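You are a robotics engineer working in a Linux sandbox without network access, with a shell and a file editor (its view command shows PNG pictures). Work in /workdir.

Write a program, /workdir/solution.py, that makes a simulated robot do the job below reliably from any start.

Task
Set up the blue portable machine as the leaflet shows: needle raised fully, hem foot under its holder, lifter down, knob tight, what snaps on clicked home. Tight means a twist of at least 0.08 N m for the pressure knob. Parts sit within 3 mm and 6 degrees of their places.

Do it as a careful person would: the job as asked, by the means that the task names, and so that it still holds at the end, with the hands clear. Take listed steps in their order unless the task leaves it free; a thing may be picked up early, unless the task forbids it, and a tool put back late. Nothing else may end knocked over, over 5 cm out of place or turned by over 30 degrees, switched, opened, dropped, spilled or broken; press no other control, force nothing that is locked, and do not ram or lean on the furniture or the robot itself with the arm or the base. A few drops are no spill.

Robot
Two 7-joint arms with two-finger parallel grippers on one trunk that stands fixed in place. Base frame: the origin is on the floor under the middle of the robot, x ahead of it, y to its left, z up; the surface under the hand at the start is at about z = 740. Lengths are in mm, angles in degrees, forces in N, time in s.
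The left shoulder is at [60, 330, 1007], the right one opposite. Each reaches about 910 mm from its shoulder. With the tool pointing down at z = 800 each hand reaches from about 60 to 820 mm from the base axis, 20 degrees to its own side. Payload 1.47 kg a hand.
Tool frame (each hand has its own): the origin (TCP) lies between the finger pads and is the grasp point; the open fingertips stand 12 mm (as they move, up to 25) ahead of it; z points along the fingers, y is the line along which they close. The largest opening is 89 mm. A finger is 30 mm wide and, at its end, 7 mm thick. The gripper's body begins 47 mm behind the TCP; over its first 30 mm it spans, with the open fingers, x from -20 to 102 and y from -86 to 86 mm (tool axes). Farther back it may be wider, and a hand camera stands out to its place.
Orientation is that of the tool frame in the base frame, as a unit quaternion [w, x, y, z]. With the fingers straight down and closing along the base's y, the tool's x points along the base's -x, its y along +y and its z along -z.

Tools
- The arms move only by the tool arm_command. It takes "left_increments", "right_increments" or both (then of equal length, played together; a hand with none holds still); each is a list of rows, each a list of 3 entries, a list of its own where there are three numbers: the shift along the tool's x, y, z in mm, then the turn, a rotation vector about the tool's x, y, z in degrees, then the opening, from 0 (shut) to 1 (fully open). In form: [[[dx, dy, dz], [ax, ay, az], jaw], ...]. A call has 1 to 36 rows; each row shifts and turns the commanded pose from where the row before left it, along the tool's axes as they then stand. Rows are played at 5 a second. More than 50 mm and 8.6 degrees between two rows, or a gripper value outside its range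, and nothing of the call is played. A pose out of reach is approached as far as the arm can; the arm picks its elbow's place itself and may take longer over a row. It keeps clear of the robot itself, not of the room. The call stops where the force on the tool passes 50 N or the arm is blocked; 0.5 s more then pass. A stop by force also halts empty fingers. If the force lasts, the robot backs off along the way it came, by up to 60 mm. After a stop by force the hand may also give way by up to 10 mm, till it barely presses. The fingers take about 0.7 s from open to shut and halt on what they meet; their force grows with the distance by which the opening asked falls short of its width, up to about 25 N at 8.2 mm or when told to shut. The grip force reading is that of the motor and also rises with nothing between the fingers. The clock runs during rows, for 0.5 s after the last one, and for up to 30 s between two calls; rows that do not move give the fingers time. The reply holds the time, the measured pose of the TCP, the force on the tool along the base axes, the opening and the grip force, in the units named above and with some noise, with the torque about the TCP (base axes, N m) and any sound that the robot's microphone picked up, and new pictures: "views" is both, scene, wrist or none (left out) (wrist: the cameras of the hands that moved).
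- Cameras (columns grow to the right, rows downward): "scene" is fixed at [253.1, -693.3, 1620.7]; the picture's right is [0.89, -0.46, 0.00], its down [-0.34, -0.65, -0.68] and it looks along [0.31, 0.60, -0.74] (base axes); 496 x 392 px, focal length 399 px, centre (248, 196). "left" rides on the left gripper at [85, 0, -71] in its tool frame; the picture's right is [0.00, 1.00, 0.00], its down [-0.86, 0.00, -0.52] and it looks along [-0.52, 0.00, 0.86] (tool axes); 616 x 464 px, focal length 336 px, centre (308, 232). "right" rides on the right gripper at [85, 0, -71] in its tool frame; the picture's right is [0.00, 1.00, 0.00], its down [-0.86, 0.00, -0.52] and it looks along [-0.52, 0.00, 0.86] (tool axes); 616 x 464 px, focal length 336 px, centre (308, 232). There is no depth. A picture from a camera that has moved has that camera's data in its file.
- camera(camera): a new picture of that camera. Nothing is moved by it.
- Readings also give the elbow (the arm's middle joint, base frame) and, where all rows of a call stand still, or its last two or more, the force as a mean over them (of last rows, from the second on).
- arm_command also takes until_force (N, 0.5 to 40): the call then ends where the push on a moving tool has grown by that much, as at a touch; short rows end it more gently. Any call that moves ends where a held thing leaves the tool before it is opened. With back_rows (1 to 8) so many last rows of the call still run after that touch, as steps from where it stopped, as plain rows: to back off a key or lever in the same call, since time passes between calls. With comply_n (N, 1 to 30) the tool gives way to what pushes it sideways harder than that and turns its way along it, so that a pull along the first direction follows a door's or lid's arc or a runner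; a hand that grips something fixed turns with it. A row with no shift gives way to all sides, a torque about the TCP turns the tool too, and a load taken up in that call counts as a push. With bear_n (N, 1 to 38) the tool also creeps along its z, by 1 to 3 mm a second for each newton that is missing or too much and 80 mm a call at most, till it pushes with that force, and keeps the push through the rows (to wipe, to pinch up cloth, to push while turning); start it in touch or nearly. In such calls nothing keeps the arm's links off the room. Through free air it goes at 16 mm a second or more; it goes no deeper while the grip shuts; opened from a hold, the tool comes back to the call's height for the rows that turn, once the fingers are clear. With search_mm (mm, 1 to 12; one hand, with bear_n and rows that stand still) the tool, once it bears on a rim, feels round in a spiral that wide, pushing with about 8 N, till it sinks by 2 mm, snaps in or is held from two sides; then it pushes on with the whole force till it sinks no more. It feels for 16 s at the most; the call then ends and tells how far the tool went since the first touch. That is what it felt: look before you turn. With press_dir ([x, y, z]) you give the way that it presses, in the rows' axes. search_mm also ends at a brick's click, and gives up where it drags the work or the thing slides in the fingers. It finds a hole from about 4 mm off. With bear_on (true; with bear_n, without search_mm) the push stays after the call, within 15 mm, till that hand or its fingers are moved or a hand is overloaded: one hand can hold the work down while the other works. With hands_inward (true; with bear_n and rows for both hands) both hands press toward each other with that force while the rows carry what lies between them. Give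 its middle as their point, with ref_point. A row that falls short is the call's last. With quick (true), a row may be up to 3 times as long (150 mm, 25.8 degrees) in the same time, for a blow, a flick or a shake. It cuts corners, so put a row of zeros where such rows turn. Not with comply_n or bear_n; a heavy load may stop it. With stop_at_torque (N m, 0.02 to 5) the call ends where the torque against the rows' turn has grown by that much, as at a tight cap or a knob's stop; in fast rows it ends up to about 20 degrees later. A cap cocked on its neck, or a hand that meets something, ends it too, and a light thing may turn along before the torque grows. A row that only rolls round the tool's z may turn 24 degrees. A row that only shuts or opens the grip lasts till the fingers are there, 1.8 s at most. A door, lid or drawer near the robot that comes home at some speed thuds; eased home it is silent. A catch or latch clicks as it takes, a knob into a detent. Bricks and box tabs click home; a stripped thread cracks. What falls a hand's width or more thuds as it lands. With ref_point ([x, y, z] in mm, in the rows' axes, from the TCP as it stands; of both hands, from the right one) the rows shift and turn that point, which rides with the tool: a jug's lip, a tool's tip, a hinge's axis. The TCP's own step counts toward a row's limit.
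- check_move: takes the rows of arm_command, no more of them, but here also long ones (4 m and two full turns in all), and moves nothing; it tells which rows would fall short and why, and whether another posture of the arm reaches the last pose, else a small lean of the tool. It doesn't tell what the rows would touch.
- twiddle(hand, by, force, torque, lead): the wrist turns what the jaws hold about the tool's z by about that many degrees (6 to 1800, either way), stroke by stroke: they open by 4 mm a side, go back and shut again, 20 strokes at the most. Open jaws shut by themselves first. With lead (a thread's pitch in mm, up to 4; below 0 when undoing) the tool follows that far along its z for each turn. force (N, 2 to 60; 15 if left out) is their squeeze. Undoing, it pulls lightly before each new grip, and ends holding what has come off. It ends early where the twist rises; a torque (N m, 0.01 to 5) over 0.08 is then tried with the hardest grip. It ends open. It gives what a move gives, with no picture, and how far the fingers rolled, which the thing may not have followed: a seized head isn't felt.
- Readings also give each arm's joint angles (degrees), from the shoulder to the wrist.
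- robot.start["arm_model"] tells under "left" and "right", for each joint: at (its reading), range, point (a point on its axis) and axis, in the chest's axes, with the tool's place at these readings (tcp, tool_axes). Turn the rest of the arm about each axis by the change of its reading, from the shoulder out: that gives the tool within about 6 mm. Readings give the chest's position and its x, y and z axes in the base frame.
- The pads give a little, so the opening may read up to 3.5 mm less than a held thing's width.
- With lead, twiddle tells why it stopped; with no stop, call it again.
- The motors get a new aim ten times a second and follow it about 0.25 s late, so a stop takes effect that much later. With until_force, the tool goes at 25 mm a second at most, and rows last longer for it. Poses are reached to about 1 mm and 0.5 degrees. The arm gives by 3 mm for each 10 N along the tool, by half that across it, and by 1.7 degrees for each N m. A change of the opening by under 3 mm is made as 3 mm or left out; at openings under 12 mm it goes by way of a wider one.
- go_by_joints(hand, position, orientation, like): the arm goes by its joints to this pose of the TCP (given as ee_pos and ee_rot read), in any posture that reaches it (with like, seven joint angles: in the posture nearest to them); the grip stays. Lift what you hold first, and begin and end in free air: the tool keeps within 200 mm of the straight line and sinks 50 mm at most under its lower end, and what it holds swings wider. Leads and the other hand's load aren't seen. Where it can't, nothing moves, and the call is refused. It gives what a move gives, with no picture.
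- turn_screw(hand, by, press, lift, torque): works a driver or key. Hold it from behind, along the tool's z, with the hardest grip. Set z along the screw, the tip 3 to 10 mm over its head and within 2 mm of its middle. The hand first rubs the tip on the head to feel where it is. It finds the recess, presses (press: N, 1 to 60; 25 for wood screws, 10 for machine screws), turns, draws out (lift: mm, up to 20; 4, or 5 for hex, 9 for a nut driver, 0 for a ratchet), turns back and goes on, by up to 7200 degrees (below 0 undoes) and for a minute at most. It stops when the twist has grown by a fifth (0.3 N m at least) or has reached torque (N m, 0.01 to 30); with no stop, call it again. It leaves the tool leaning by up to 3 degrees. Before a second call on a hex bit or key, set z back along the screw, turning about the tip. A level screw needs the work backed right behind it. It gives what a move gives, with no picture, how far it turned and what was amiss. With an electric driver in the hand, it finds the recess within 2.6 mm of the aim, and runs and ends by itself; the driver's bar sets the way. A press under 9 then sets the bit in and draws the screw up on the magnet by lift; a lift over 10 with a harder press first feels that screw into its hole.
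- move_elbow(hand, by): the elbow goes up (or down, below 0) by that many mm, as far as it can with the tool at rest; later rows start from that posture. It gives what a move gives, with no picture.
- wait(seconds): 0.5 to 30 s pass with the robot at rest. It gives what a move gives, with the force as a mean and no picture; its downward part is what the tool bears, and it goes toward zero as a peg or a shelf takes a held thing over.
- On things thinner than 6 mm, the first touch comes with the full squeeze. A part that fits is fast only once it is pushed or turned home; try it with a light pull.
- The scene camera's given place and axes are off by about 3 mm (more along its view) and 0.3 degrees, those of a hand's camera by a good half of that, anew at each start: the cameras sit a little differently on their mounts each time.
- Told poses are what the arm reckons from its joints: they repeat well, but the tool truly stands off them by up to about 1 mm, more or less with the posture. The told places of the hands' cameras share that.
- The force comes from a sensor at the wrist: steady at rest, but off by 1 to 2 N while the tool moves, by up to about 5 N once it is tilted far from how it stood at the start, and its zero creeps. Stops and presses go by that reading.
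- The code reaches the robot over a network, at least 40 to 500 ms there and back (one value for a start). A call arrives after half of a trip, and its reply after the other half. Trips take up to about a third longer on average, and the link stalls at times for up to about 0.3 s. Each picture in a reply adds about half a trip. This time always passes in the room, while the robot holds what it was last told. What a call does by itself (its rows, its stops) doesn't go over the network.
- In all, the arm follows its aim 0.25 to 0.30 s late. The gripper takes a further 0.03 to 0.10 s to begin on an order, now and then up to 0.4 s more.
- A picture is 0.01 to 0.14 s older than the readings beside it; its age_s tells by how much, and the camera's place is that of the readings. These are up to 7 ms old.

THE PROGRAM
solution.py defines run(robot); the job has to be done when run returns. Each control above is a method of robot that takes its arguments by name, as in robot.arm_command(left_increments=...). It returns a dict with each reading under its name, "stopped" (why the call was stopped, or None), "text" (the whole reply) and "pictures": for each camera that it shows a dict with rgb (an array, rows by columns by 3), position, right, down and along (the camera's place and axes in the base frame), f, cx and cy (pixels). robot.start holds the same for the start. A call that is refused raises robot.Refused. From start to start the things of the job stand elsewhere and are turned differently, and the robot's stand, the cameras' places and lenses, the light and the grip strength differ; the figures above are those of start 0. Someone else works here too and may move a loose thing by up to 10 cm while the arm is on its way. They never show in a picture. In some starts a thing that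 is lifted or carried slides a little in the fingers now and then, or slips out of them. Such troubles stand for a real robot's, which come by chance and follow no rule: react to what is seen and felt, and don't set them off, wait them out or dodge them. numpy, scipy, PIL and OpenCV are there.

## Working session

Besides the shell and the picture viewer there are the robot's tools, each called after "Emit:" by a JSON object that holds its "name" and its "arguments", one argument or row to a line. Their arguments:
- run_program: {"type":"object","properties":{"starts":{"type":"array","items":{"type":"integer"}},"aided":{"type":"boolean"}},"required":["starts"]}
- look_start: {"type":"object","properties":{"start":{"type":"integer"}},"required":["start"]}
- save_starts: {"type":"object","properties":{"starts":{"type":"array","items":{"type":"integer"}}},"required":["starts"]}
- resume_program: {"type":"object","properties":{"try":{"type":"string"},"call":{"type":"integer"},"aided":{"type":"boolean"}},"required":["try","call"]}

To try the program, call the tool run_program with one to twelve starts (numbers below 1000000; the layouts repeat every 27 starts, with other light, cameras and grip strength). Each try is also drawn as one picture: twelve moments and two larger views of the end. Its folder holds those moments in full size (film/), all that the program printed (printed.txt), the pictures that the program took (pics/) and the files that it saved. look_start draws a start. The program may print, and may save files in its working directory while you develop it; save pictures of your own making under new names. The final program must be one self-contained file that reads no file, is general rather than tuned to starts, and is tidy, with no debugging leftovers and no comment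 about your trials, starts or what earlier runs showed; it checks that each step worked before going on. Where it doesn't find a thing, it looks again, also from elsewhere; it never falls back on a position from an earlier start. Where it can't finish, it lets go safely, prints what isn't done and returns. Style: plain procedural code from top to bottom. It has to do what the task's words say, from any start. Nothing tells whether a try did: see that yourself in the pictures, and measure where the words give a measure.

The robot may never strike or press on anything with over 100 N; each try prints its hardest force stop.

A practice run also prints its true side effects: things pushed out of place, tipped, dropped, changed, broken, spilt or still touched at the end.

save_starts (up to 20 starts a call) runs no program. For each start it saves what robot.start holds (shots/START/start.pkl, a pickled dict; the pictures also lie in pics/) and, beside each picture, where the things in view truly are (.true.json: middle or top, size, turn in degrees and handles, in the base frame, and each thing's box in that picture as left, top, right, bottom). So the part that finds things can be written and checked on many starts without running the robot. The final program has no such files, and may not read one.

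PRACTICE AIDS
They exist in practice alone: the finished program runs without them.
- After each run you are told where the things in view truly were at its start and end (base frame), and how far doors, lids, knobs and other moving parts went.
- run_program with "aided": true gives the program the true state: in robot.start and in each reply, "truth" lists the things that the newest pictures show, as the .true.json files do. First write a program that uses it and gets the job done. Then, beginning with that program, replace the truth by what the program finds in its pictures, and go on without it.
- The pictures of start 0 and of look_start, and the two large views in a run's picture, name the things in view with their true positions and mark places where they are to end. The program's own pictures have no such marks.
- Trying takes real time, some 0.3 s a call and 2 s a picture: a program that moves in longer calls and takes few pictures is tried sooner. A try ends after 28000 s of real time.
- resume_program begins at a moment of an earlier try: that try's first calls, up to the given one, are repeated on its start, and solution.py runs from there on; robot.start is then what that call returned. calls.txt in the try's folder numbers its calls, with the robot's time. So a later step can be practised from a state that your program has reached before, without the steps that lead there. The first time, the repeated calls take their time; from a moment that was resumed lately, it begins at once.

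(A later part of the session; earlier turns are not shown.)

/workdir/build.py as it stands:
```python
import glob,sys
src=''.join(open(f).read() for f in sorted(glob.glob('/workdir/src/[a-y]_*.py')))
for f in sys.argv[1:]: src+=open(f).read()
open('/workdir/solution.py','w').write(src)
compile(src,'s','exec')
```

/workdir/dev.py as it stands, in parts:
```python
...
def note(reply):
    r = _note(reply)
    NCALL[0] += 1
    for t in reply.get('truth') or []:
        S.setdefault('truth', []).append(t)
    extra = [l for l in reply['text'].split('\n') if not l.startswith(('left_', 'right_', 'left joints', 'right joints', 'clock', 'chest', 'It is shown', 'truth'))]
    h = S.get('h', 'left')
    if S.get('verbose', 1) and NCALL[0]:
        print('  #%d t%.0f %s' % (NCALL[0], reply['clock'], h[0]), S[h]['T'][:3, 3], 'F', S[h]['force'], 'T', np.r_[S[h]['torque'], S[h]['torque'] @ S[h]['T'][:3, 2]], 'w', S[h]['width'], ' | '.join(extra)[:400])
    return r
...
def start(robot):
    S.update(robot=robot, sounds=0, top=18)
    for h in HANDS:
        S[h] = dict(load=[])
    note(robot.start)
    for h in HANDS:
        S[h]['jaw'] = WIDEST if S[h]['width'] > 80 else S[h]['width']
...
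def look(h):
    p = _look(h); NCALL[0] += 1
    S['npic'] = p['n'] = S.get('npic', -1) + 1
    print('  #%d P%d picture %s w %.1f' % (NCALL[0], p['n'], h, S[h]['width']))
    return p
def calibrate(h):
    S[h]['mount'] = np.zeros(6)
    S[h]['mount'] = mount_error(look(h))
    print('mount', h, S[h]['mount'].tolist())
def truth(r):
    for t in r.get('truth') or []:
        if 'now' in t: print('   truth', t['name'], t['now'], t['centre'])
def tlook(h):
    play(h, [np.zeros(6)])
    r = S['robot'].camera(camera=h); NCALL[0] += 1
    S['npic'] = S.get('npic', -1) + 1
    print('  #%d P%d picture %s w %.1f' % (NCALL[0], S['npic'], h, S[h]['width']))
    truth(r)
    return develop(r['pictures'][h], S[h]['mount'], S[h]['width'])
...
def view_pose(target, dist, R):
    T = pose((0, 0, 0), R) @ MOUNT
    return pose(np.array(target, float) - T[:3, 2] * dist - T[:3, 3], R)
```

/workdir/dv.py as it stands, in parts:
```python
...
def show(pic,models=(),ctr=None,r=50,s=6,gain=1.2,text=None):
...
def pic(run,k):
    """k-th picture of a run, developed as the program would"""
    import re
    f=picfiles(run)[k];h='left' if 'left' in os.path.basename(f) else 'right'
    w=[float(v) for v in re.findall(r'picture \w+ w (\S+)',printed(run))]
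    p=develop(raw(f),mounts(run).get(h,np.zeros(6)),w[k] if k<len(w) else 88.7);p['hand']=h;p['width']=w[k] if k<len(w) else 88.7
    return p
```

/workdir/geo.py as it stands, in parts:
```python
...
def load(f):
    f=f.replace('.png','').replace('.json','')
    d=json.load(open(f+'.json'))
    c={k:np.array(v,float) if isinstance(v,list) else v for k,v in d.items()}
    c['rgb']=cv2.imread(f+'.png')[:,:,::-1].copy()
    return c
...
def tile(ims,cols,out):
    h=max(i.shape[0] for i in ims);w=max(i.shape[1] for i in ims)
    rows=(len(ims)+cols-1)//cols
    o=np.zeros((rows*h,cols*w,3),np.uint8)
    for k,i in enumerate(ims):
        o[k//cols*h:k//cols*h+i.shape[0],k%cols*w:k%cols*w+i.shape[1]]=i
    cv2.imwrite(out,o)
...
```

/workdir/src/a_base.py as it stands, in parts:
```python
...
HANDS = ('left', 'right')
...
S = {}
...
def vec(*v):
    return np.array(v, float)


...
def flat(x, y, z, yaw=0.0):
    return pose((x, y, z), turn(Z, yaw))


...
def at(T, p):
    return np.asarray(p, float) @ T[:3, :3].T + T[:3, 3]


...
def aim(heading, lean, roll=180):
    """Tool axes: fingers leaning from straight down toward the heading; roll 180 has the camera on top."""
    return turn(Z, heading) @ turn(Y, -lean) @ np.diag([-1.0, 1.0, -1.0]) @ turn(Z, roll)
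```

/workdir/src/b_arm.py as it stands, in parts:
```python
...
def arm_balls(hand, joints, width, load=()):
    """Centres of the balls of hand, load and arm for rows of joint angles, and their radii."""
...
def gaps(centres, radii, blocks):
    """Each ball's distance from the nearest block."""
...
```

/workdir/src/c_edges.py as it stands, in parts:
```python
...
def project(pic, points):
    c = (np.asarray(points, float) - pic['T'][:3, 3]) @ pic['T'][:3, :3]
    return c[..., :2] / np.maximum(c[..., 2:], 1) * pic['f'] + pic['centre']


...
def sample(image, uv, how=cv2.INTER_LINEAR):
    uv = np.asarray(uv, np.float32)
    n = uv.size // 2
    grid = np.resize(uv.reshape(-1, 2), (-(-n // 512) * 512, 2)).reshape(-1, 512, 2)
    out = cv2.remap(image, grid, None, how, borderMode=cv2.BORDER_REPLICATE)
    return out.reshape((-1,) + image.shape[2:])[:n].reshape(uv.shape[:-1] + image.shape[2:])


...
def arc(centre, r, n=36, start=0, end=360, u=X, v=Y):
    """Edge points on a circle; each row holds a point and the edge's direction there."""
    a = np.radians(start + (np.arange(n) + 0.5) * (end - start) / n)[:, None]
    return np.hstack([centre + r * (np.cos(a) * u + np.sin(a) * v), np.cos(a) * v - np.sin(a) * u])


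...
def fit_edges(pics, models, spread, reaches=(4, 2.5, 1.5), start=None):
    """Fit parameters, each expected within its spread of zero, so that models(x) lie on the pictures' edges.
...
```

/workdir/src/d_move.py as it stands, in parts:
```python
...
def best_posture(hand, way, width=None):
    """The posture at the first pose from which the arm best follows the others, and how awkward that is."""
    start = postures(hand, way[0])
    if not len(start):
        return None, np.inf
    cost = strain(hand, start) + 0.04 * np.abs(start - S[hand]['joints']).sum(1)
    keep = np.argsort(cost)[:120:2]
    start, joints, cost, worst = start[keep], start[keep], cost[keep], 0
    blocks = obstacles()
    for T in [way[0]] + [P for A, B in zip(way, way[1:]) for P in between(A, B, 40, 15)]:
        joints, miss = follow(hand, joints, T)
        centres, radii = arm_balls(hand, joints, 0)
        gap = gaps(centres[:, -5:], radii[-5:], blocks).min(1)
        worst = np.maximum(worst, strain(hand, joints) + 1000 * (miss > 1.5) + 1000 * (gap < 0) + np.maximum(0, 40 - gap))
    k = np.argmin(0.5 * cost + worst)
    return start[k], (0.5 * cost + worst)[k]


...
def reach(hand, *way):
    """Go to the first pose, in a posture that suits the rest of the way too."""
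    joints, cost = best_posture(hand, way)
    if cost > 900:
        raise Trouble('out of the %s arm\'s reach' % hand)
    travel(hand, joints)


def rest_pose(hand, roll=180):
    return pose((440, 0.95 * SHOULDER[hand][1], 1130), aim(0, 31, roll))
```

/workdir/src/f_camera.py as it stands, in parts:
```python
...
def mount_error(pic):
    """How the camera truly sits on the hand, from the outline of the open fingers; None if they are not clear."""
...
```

View /workdir/tmp/m.png

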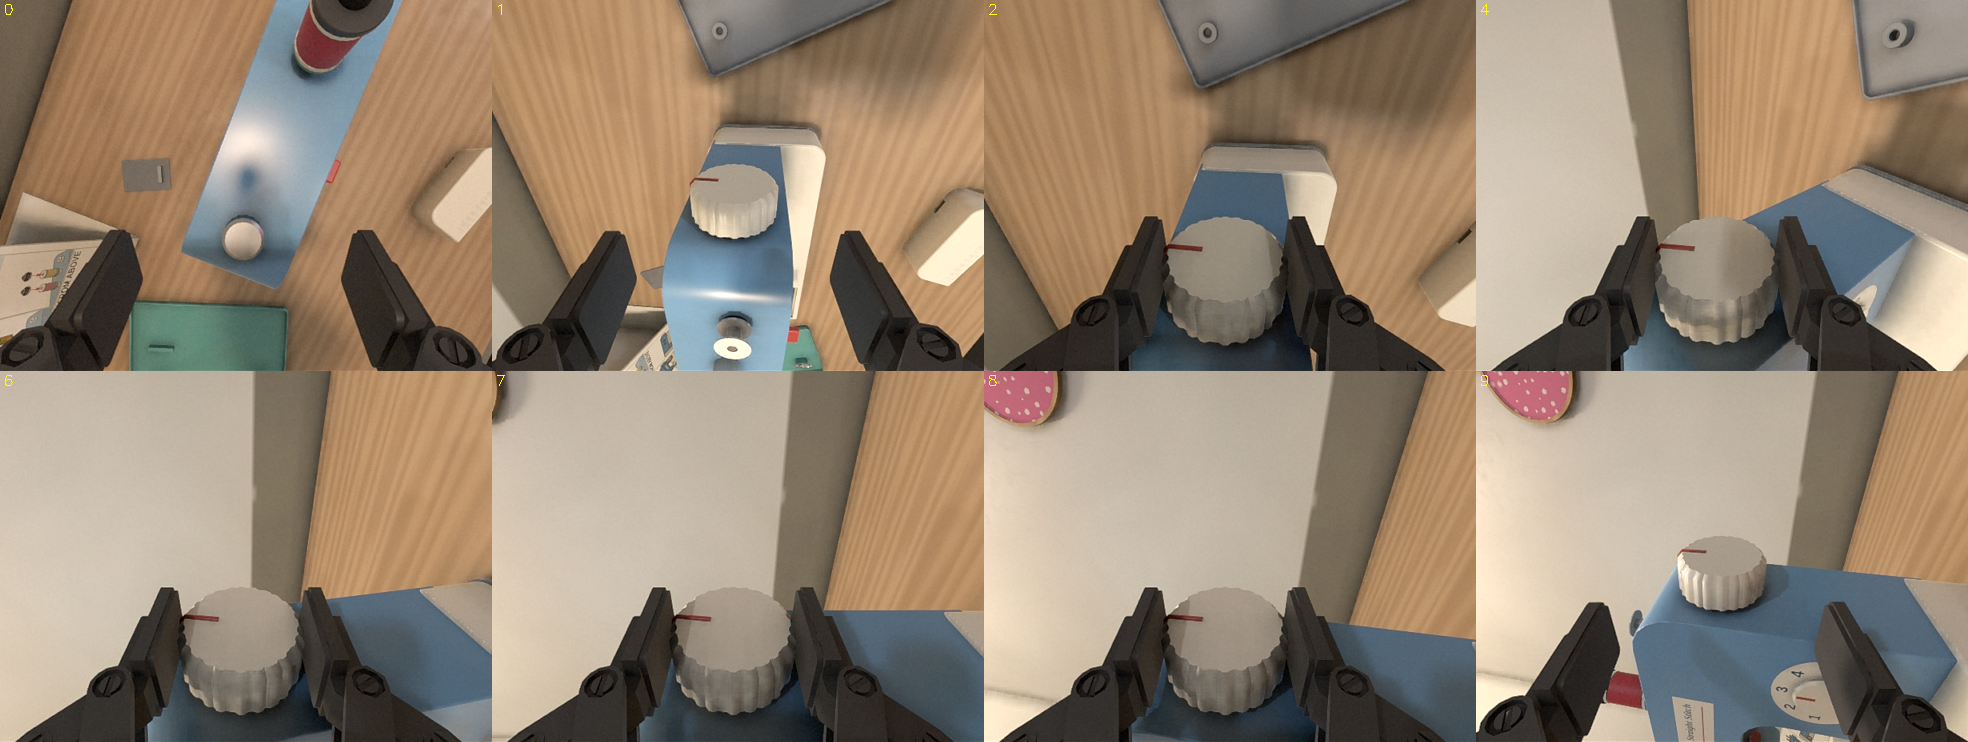

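```bash
cd /workdir; cat > t1.py <<'E'
from dv import *
ps=[pic(12,k) for k in (1,2,4,7,9)]
tr=[7.8,7.6,57.2,92.7,102.8]
def face(x): return arc(vec(698+x[0],-252+x[1],926+x[2]),30+x[3],60,u=X,v=Z)
x,q=fit_edges(ps,lambda x:[face(x)]*len(ps),[3,3,3,2],(6,4,2.5));print(x,q)
for p,t in zip(ps,tr):
    a,r=np.meshgrid(np.radians(np.arange(-30,200,0.5)),np.arange(4,33,1.),indexing='ij')
    P=vec(698+x[0],-252+x[1],926+x[2])+r[...,None]*(np.cos(a)[...,None]*X+np.sin(a)[...,None]*Z)
    c=sample(p['soft'],project(p,P));red=np.maximum((c[...,0]-c[...,1])/(c.sum(-1)+30)-.13,0)
    w=red.sum(1);k=w.argmax();print(t,np.degrees(a[k,0]),np.degrees((a[:,0]*w*(w>w.max()/3)).sum()/(w*(w>w.max()/3)).sum()),r[0][red[k]>.03])
tile([show(p,face(x),r=90,s=2.5) for p in ps[:2]+ps[3:]],4,'tmp/m.png')
E
python3 t1.py
```

```text
[ 0.14  3.79 -0.2  -1.34] 0.2551440329218107
7.8 -14.500000000000002 -16.53736859523951 [19. 20. 21. 22. 23. 24. 25. 26. 27. 28.]
7.6 -11.5 -12.579911423466715 [14. 15. 16. 17. 18. 19. 20. 21. 22. 23. 24. 25. 26. 27.]
57.2 39.5 38.26816264420528 [15. 16. 17. 18. 19. 20. 21. 22. 23. 24. 25. 26. 27.]
92.7 75.0 72.9514176705328 [16. 17. 18. 19. 20. 21. 22. 23. 24. 25. 26. 27.]
102.8 79.0 76.6217174988224 [20. 21. 22. 23. 24. 25. 26. 27. 28.]
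```

View /workdir/tmp/m.png

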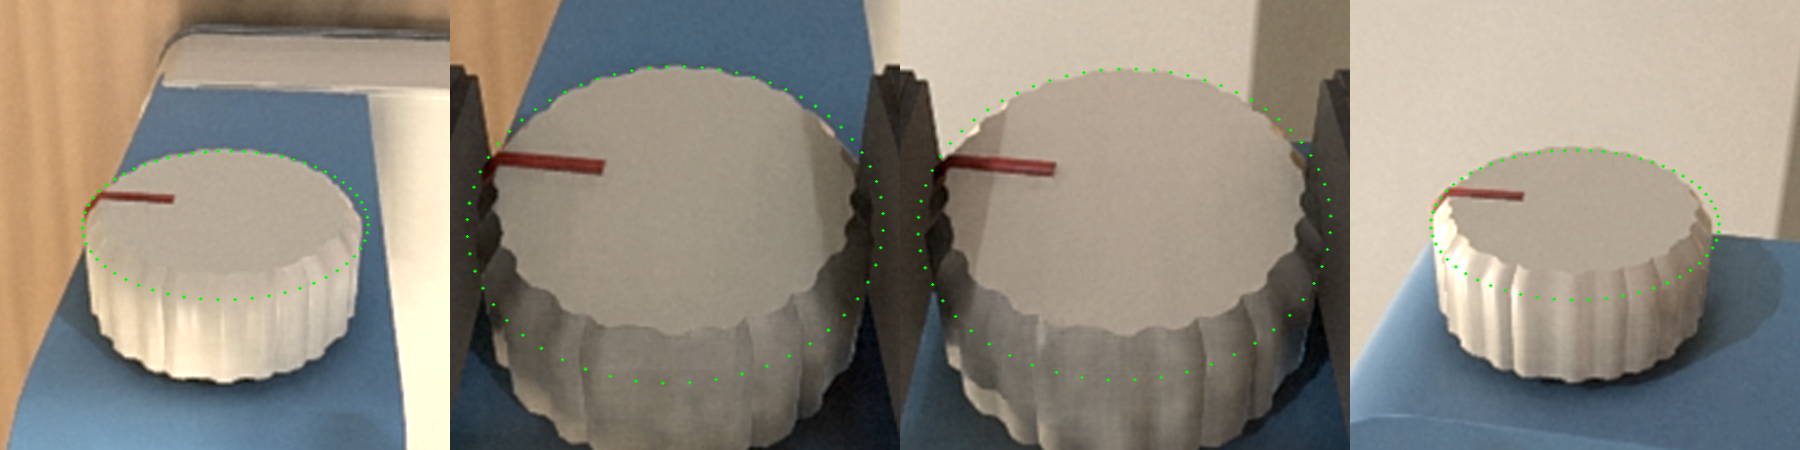

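```bash
cd /workdir; cat > t1.py <<'E'
from dv import *
ps=[pic(12,k) for k in (1,2,4,7,9)]
tr=[7.8,7.6,57.2,92.7,102.8]
for yy in (-251,-252,-253):
  for p,t in zip(ps,tr):
    u,v=np.meshgrid(np.arange(-26,26,.25),np.arange(-26,26,.25))
    P=vec(698,yy,926)+u[...,None]*X+v[...,None]*Z
    c=sample(p['soft'],project(p,P));red=np.maximum((c[...,0]-c[...,1])/(c.sum(-1)+30)-.13,0)*(np.hypot(u,v)<23)
    m=np.array([(u*red).sum(),(v*red).sum()])/red.sum()
    C=np.cov(np.c_[u.ravel(),v.ravel()].T,aweights=red.ravel());w,V=np.linalg.eigh(C);d=V[:,1]*np.sign(V[:,1]@m)
    print(yy,t,round(np.degrees(np.arctan2(m[1],m[0]))-t,1),round(np.degrees(np.arctan2(d[1],d[0]))-t,1),np.linalg.norm(m).round(1),red.max().round(2))
E
python3 t1.py
```

```text
-251 7.8 -11.0 -9.9 17.2 0.14
-251 7.6 -12.8 -9.5 17.3 0.26
-251 57.2 -11.5 -9.4 17.2 0.22
-251 92.7 -12.1 -8.7 17.3 0.22
-251 102.8 -13.5 -9.7 17.4 0.1
-252 7.8 -5.2 -9.8 17.0 0.14
-252 7.6 -9.5 -9.5 17.1 0.26
-252 57.2 -8.1 -9.3 17.0 0.22
-252 92.7 -8.8 -8.8 17.1 0.21
-252 102.8 -7.8 -9.8 17.3 0.11
-253 7.8 0.6 -9.8 16.9 0.14
-253 7.6 -6.2 -9.5 17.0 0.26
-253 57.2 -4.7 -9.3 16.9 0.22
-253 92.7 -5.3 -8.8 17.0 0.21
-253 102.8 -2.1 -10.1 17.4 0.11
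```

```bash
cd /workdir; cat > lay.py <<'E'
import json,pickle,numpy as np
def layout(n):
    T={}
    for c in ('scene','left','right'):
        for t in json.load(open(f'/workdir/shots/{n}/pics/000_{c}.true.json'))['things']:
            if not any(np.allclose(t['centre'],u['centre'],atol=2) for u in T.get(t['name'],[])): T.setdefault(t['name'],[]).append(t)
    return T
if __name__=='__main__':
  for n in range(20):
    T=layout(n)
    if 'balance wheel' in T: o=np.array(T['balance wheel'][0]['centre'])-[55,-275,186]
    elif 'foot lifter' in T: o=np.array(T['foot lifter'][0]['centre'])-[18,-62,150]
    else: print(n,list(T));continue
    f=lambda k:' '.join('(%d,%d,%d|%d,%d)'%(*(np.array(t['centre'])-o),t['yaw'],t['tilt']) for t in T.get(k,[])[:1])
    print(n,o[:2],'cov',f('hook cover'),'ext',f('bed extension'),'foot',f('rolled hem foot'),'knob',f('pressure knob'),'post',f('spool post'),'felt',f('spool felt'))
E
python3 lay.py
```

```text
0 [643.  36.] cov (210,33,6|-155,0) ext (-231,-117,25|164,0) foot (-77,268,18|-69,0) knob (64,227,12|-69,0) post (87,-366,44|-67,0) felt (-84,-437,14|-67,0)
1 [593.  85.] cov (30,355,13|-96,10) ext (-188,-54,25|-92,0) foot (-93,325,18|-111,0) knob (-16,200,12|-111,0) post (162,-409,44|-107,0) felt (-15,-356,14|-107,0)
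2 [593. -15.] cov (-172,301,12|68,9) ext (-197,-138,25|109,0) foot (-118,240,18|-56,0) knob (29,233,12|-56,0) post (121,-335,44|-94,0) felt (-64,-322,14|-94,0)
3 [643. 135.] cov (202,-60,6|-141,0) ext (-121,-75,25|-179,0) foot (-115,291,18|-100,0) knob (-15,184,12|-100,0) post (-2,-327,44|-73,0) felt (-179,-380,14|-73,0)
4 [593.  35.] cov (-276,136,6|162,0) ext (-161,29,25|171,0) foot (-74,256,18|-90,0) knob (44,168,12|-90,0) post (100,-427,44|-99,0) felt (-83,-398,14|-99,0)
5 [593. -14.] cov (-114,371,6|36,0) ext (214,-247,25|73,0) foot (-74,255,18|-90,0) knob (44,167,12|-90,0) post (32,-366,44|-65,0) felt (-136,-443,14|-65,0)
6 [593.  35.] cov (-172,0,6|2,0) ext (-167,-160,25|164,0) foot (-104,281,18|-82,0) knob (25,210,12|-82,0) post (23,-367,44|-70,0) felt (-151,-432,14|-70,0)
7 [593.  35.] cov (-156,82,6|-99,0) ext (-203,-178,25|-151,0) foot (-131,301,18|-109,0) knob (-48,180,12|-109,0) post (136,-373,44|-70,0) felt (-38,-435,14|-70,0)
8 ['bobbin case', 'wound bobbin', 'bed extension', 'rolled hem foot', 'spool felt', 'cotton reel', 'hook cover', 'unwound bobbin', 'pressure knob', 'spool post', 'spool cap', 'brass bush']
9 ['bobbin case', 'wound bobbin', 'bed extension', 'rolled hem foot', 'spool felt', 'cotton reel', 'hook cover', 'unwound bobbin', 'pressure knob', 'spool post', 'spool cap', 'brass bush']
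10 [593.  35.] cov (234,47,6|-67,0) ext (-166,-132,25|-177,0) foot (-120,270,18|-83,0) knob (8,197,12|-83,0) post (171,-399,44|-105,0) felt (-7,-350,14|-105,0)
11 [593.  36.] cov (-182,329,6|-83,0) ext (-150,-181,25|-17,0) foot (-94,260,18|-78,0) knob (39,199,12|-78,0) post (107,-460,44|-119,0) felt (-55,-371,14|-119,0)
12 [593.  35.] cov (-170,165,6|-123,0) ext (-148,-64,25|114,0) foot (-69,252,18|-88,0) knob (52,168,12|-88,0) post (192,-408,44|-92,0) felt (7,-401,14|-92,0)
13 [643.  85.] cov (-99,188,16|84,24) ext (-171,-82,25|-73,0) foot (-52,280,18|-93,0) knob (61,186,12|-93,0) post (79,-331,44|-77,0) felt (-101,-373,14|-77,0)
14 ['bobbin case', 'wound bobbin', 'bed extension', 'rolled hem foot', 'spool felt', 'cotton reel', 'hook cover', 'unwound bobbin', 'pressure knob', 'spool post', 'spool cap', 'brass bush']
15 [593. 186.] cov (44,290,17|-161,2) ext (-150,3,25|142,0) foot (-155,261,18|-79,0) knob (-23,196,12|-79,0) post (67,-333,44|-82,0) felt (-116,-357,14|-82,0)
16 [643.  36.] cov (-153,-3,6|96,0) ext (-141,-180,25|127,0) foot (-108,271,18|-74,0) knob (29,218,12|-74,0) post (33,-372,44|-103,0) felt (-147,-330,14|-103,0)
17 [643.  86.] cov (21,192,16|48,8) ext (-154,-118,25|-126,0) foot (-158,297,18|-102,0) knob (-61,187,12|-102,0) post (118,-343,44|-93,0) felt (-67,-334,14|-93,0)
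18 [643. -14.] cov (-48,365,6|-165,0) ext (-135,-204,25|-119,0) foot (-58,245,18|-89,0) knob (61,158,12|-89,0) post (162,-333,44|-75,0) felt (-17,-380,14|-75,0)
19 [593.  85.] cov (18,223,17|150,2) ext (-135,-148,25|-80,0) foot (-165,305,18|-108,0) knob (-80,185,12|-108,0) post (141,-371,44|-69,0) felt (-32,-436,14|-69,0)
```

```bash
cd /workdir; python3 - <<'E'
s=open('src/d_move.py').read()
s=s.replace("""        centres, radii = arm_balls(hand, joints, 0)
        gap = gaps(centres[:, -5:], radii[-5:], blocks).min(1)""","""        centres, radii = arm_balls(hand, joints, 0)
        gap = gaps(centres[:, -8:], radii[-8:], blocks).min(1)""")
open('src/d_move.py','w').write(s)
s=open('dev.py').read()
s=s.replace("""    for t in reply.get('truth') or []:
        S.setdefault('truth', []).append(t)
""","")
s=s.replace("""        if 'now' in t: print('   truth', t['name'], t['now'], t['centre'])""","""        if 'now' in t: print('   truth', t['name'], t['now'], t['centre'])
        S.setdefault('truth', {})[t['name']] = t
    if r.get('truth'):
        import json; json.dump(r['truth'], open('truth_%d.json' % S['npic'], 'w'))""")
s=s.replace("mount_error(look(h))","mount_error(tlook(h))")
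open('dev.py','w').write(s)
E
cat > x3.py <<'E'
def see(h, target, dist, lean=31, heads=(0,)):
    Ts = [view_pose(target, dist, aim(a, lean)) for a in heads]
    T = min(Ts, key=lambda T: best_posture(h, [T])[1])
    try:
        reach(h, T); tlook(h)
    except Trouble as e: print('skip', e)
def run(robot):
    start(robot); S['verbose'] = 0
    for h in HANDS:
        reach(h, rest_pose(h)); calibrate(h)
    h = 'left'
    see(h, (590, 30, 740), 500)
    t = S['truth']
    o = vec(*t['balance wheel']['centre']) - (55, -275, 186) if 'balance wheel' in t else vec(*t['foot lifter']['centre']) - (18, -62, 150)
    print('machine', o.tolist())
    M = S['machine'] = flat(*o)
    see(h, at(M, (130, -60, 0)), 470, 40, (0, -20))
    see(h, at(M, (-190, -20, 0)), 340)
    see(h, at(M, (-40, 270, 0)), 340)
    f = t['rolled hem foot']
    see(h, f['centre'], 150, 31, (f['yaw'] + 90,))
    see(h, f['centre'], 150, 55, (f['yaw'] + 90,))
    for name in ('hook cover', 'bed extension'):
        if name not in t: print('missing', name); continue
        c = vec(*t[name]['centre'])
        print(name, t[name])
        if name == 'bed extension' and c[1] < -100:
            reach(h, rest_pose(h)); h = 'right'
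        far = c[0] > o[0] + 120
        see(h, c, 400 if far else 190, 31, (0, -20, 20))
        see(h, c, 400 if far else 190, 48, (0, -20, 20))
    if h == 'left': reach(h, rest_pose(h))
    see('right', at(M, (0, -390, 0)), 360)
    see('right', at(M, (120, -260, 0)), 460, 40)
    print('\n' * 2000)
E
python3 build.py dev.py x3.py
```

```text
(no output)
```

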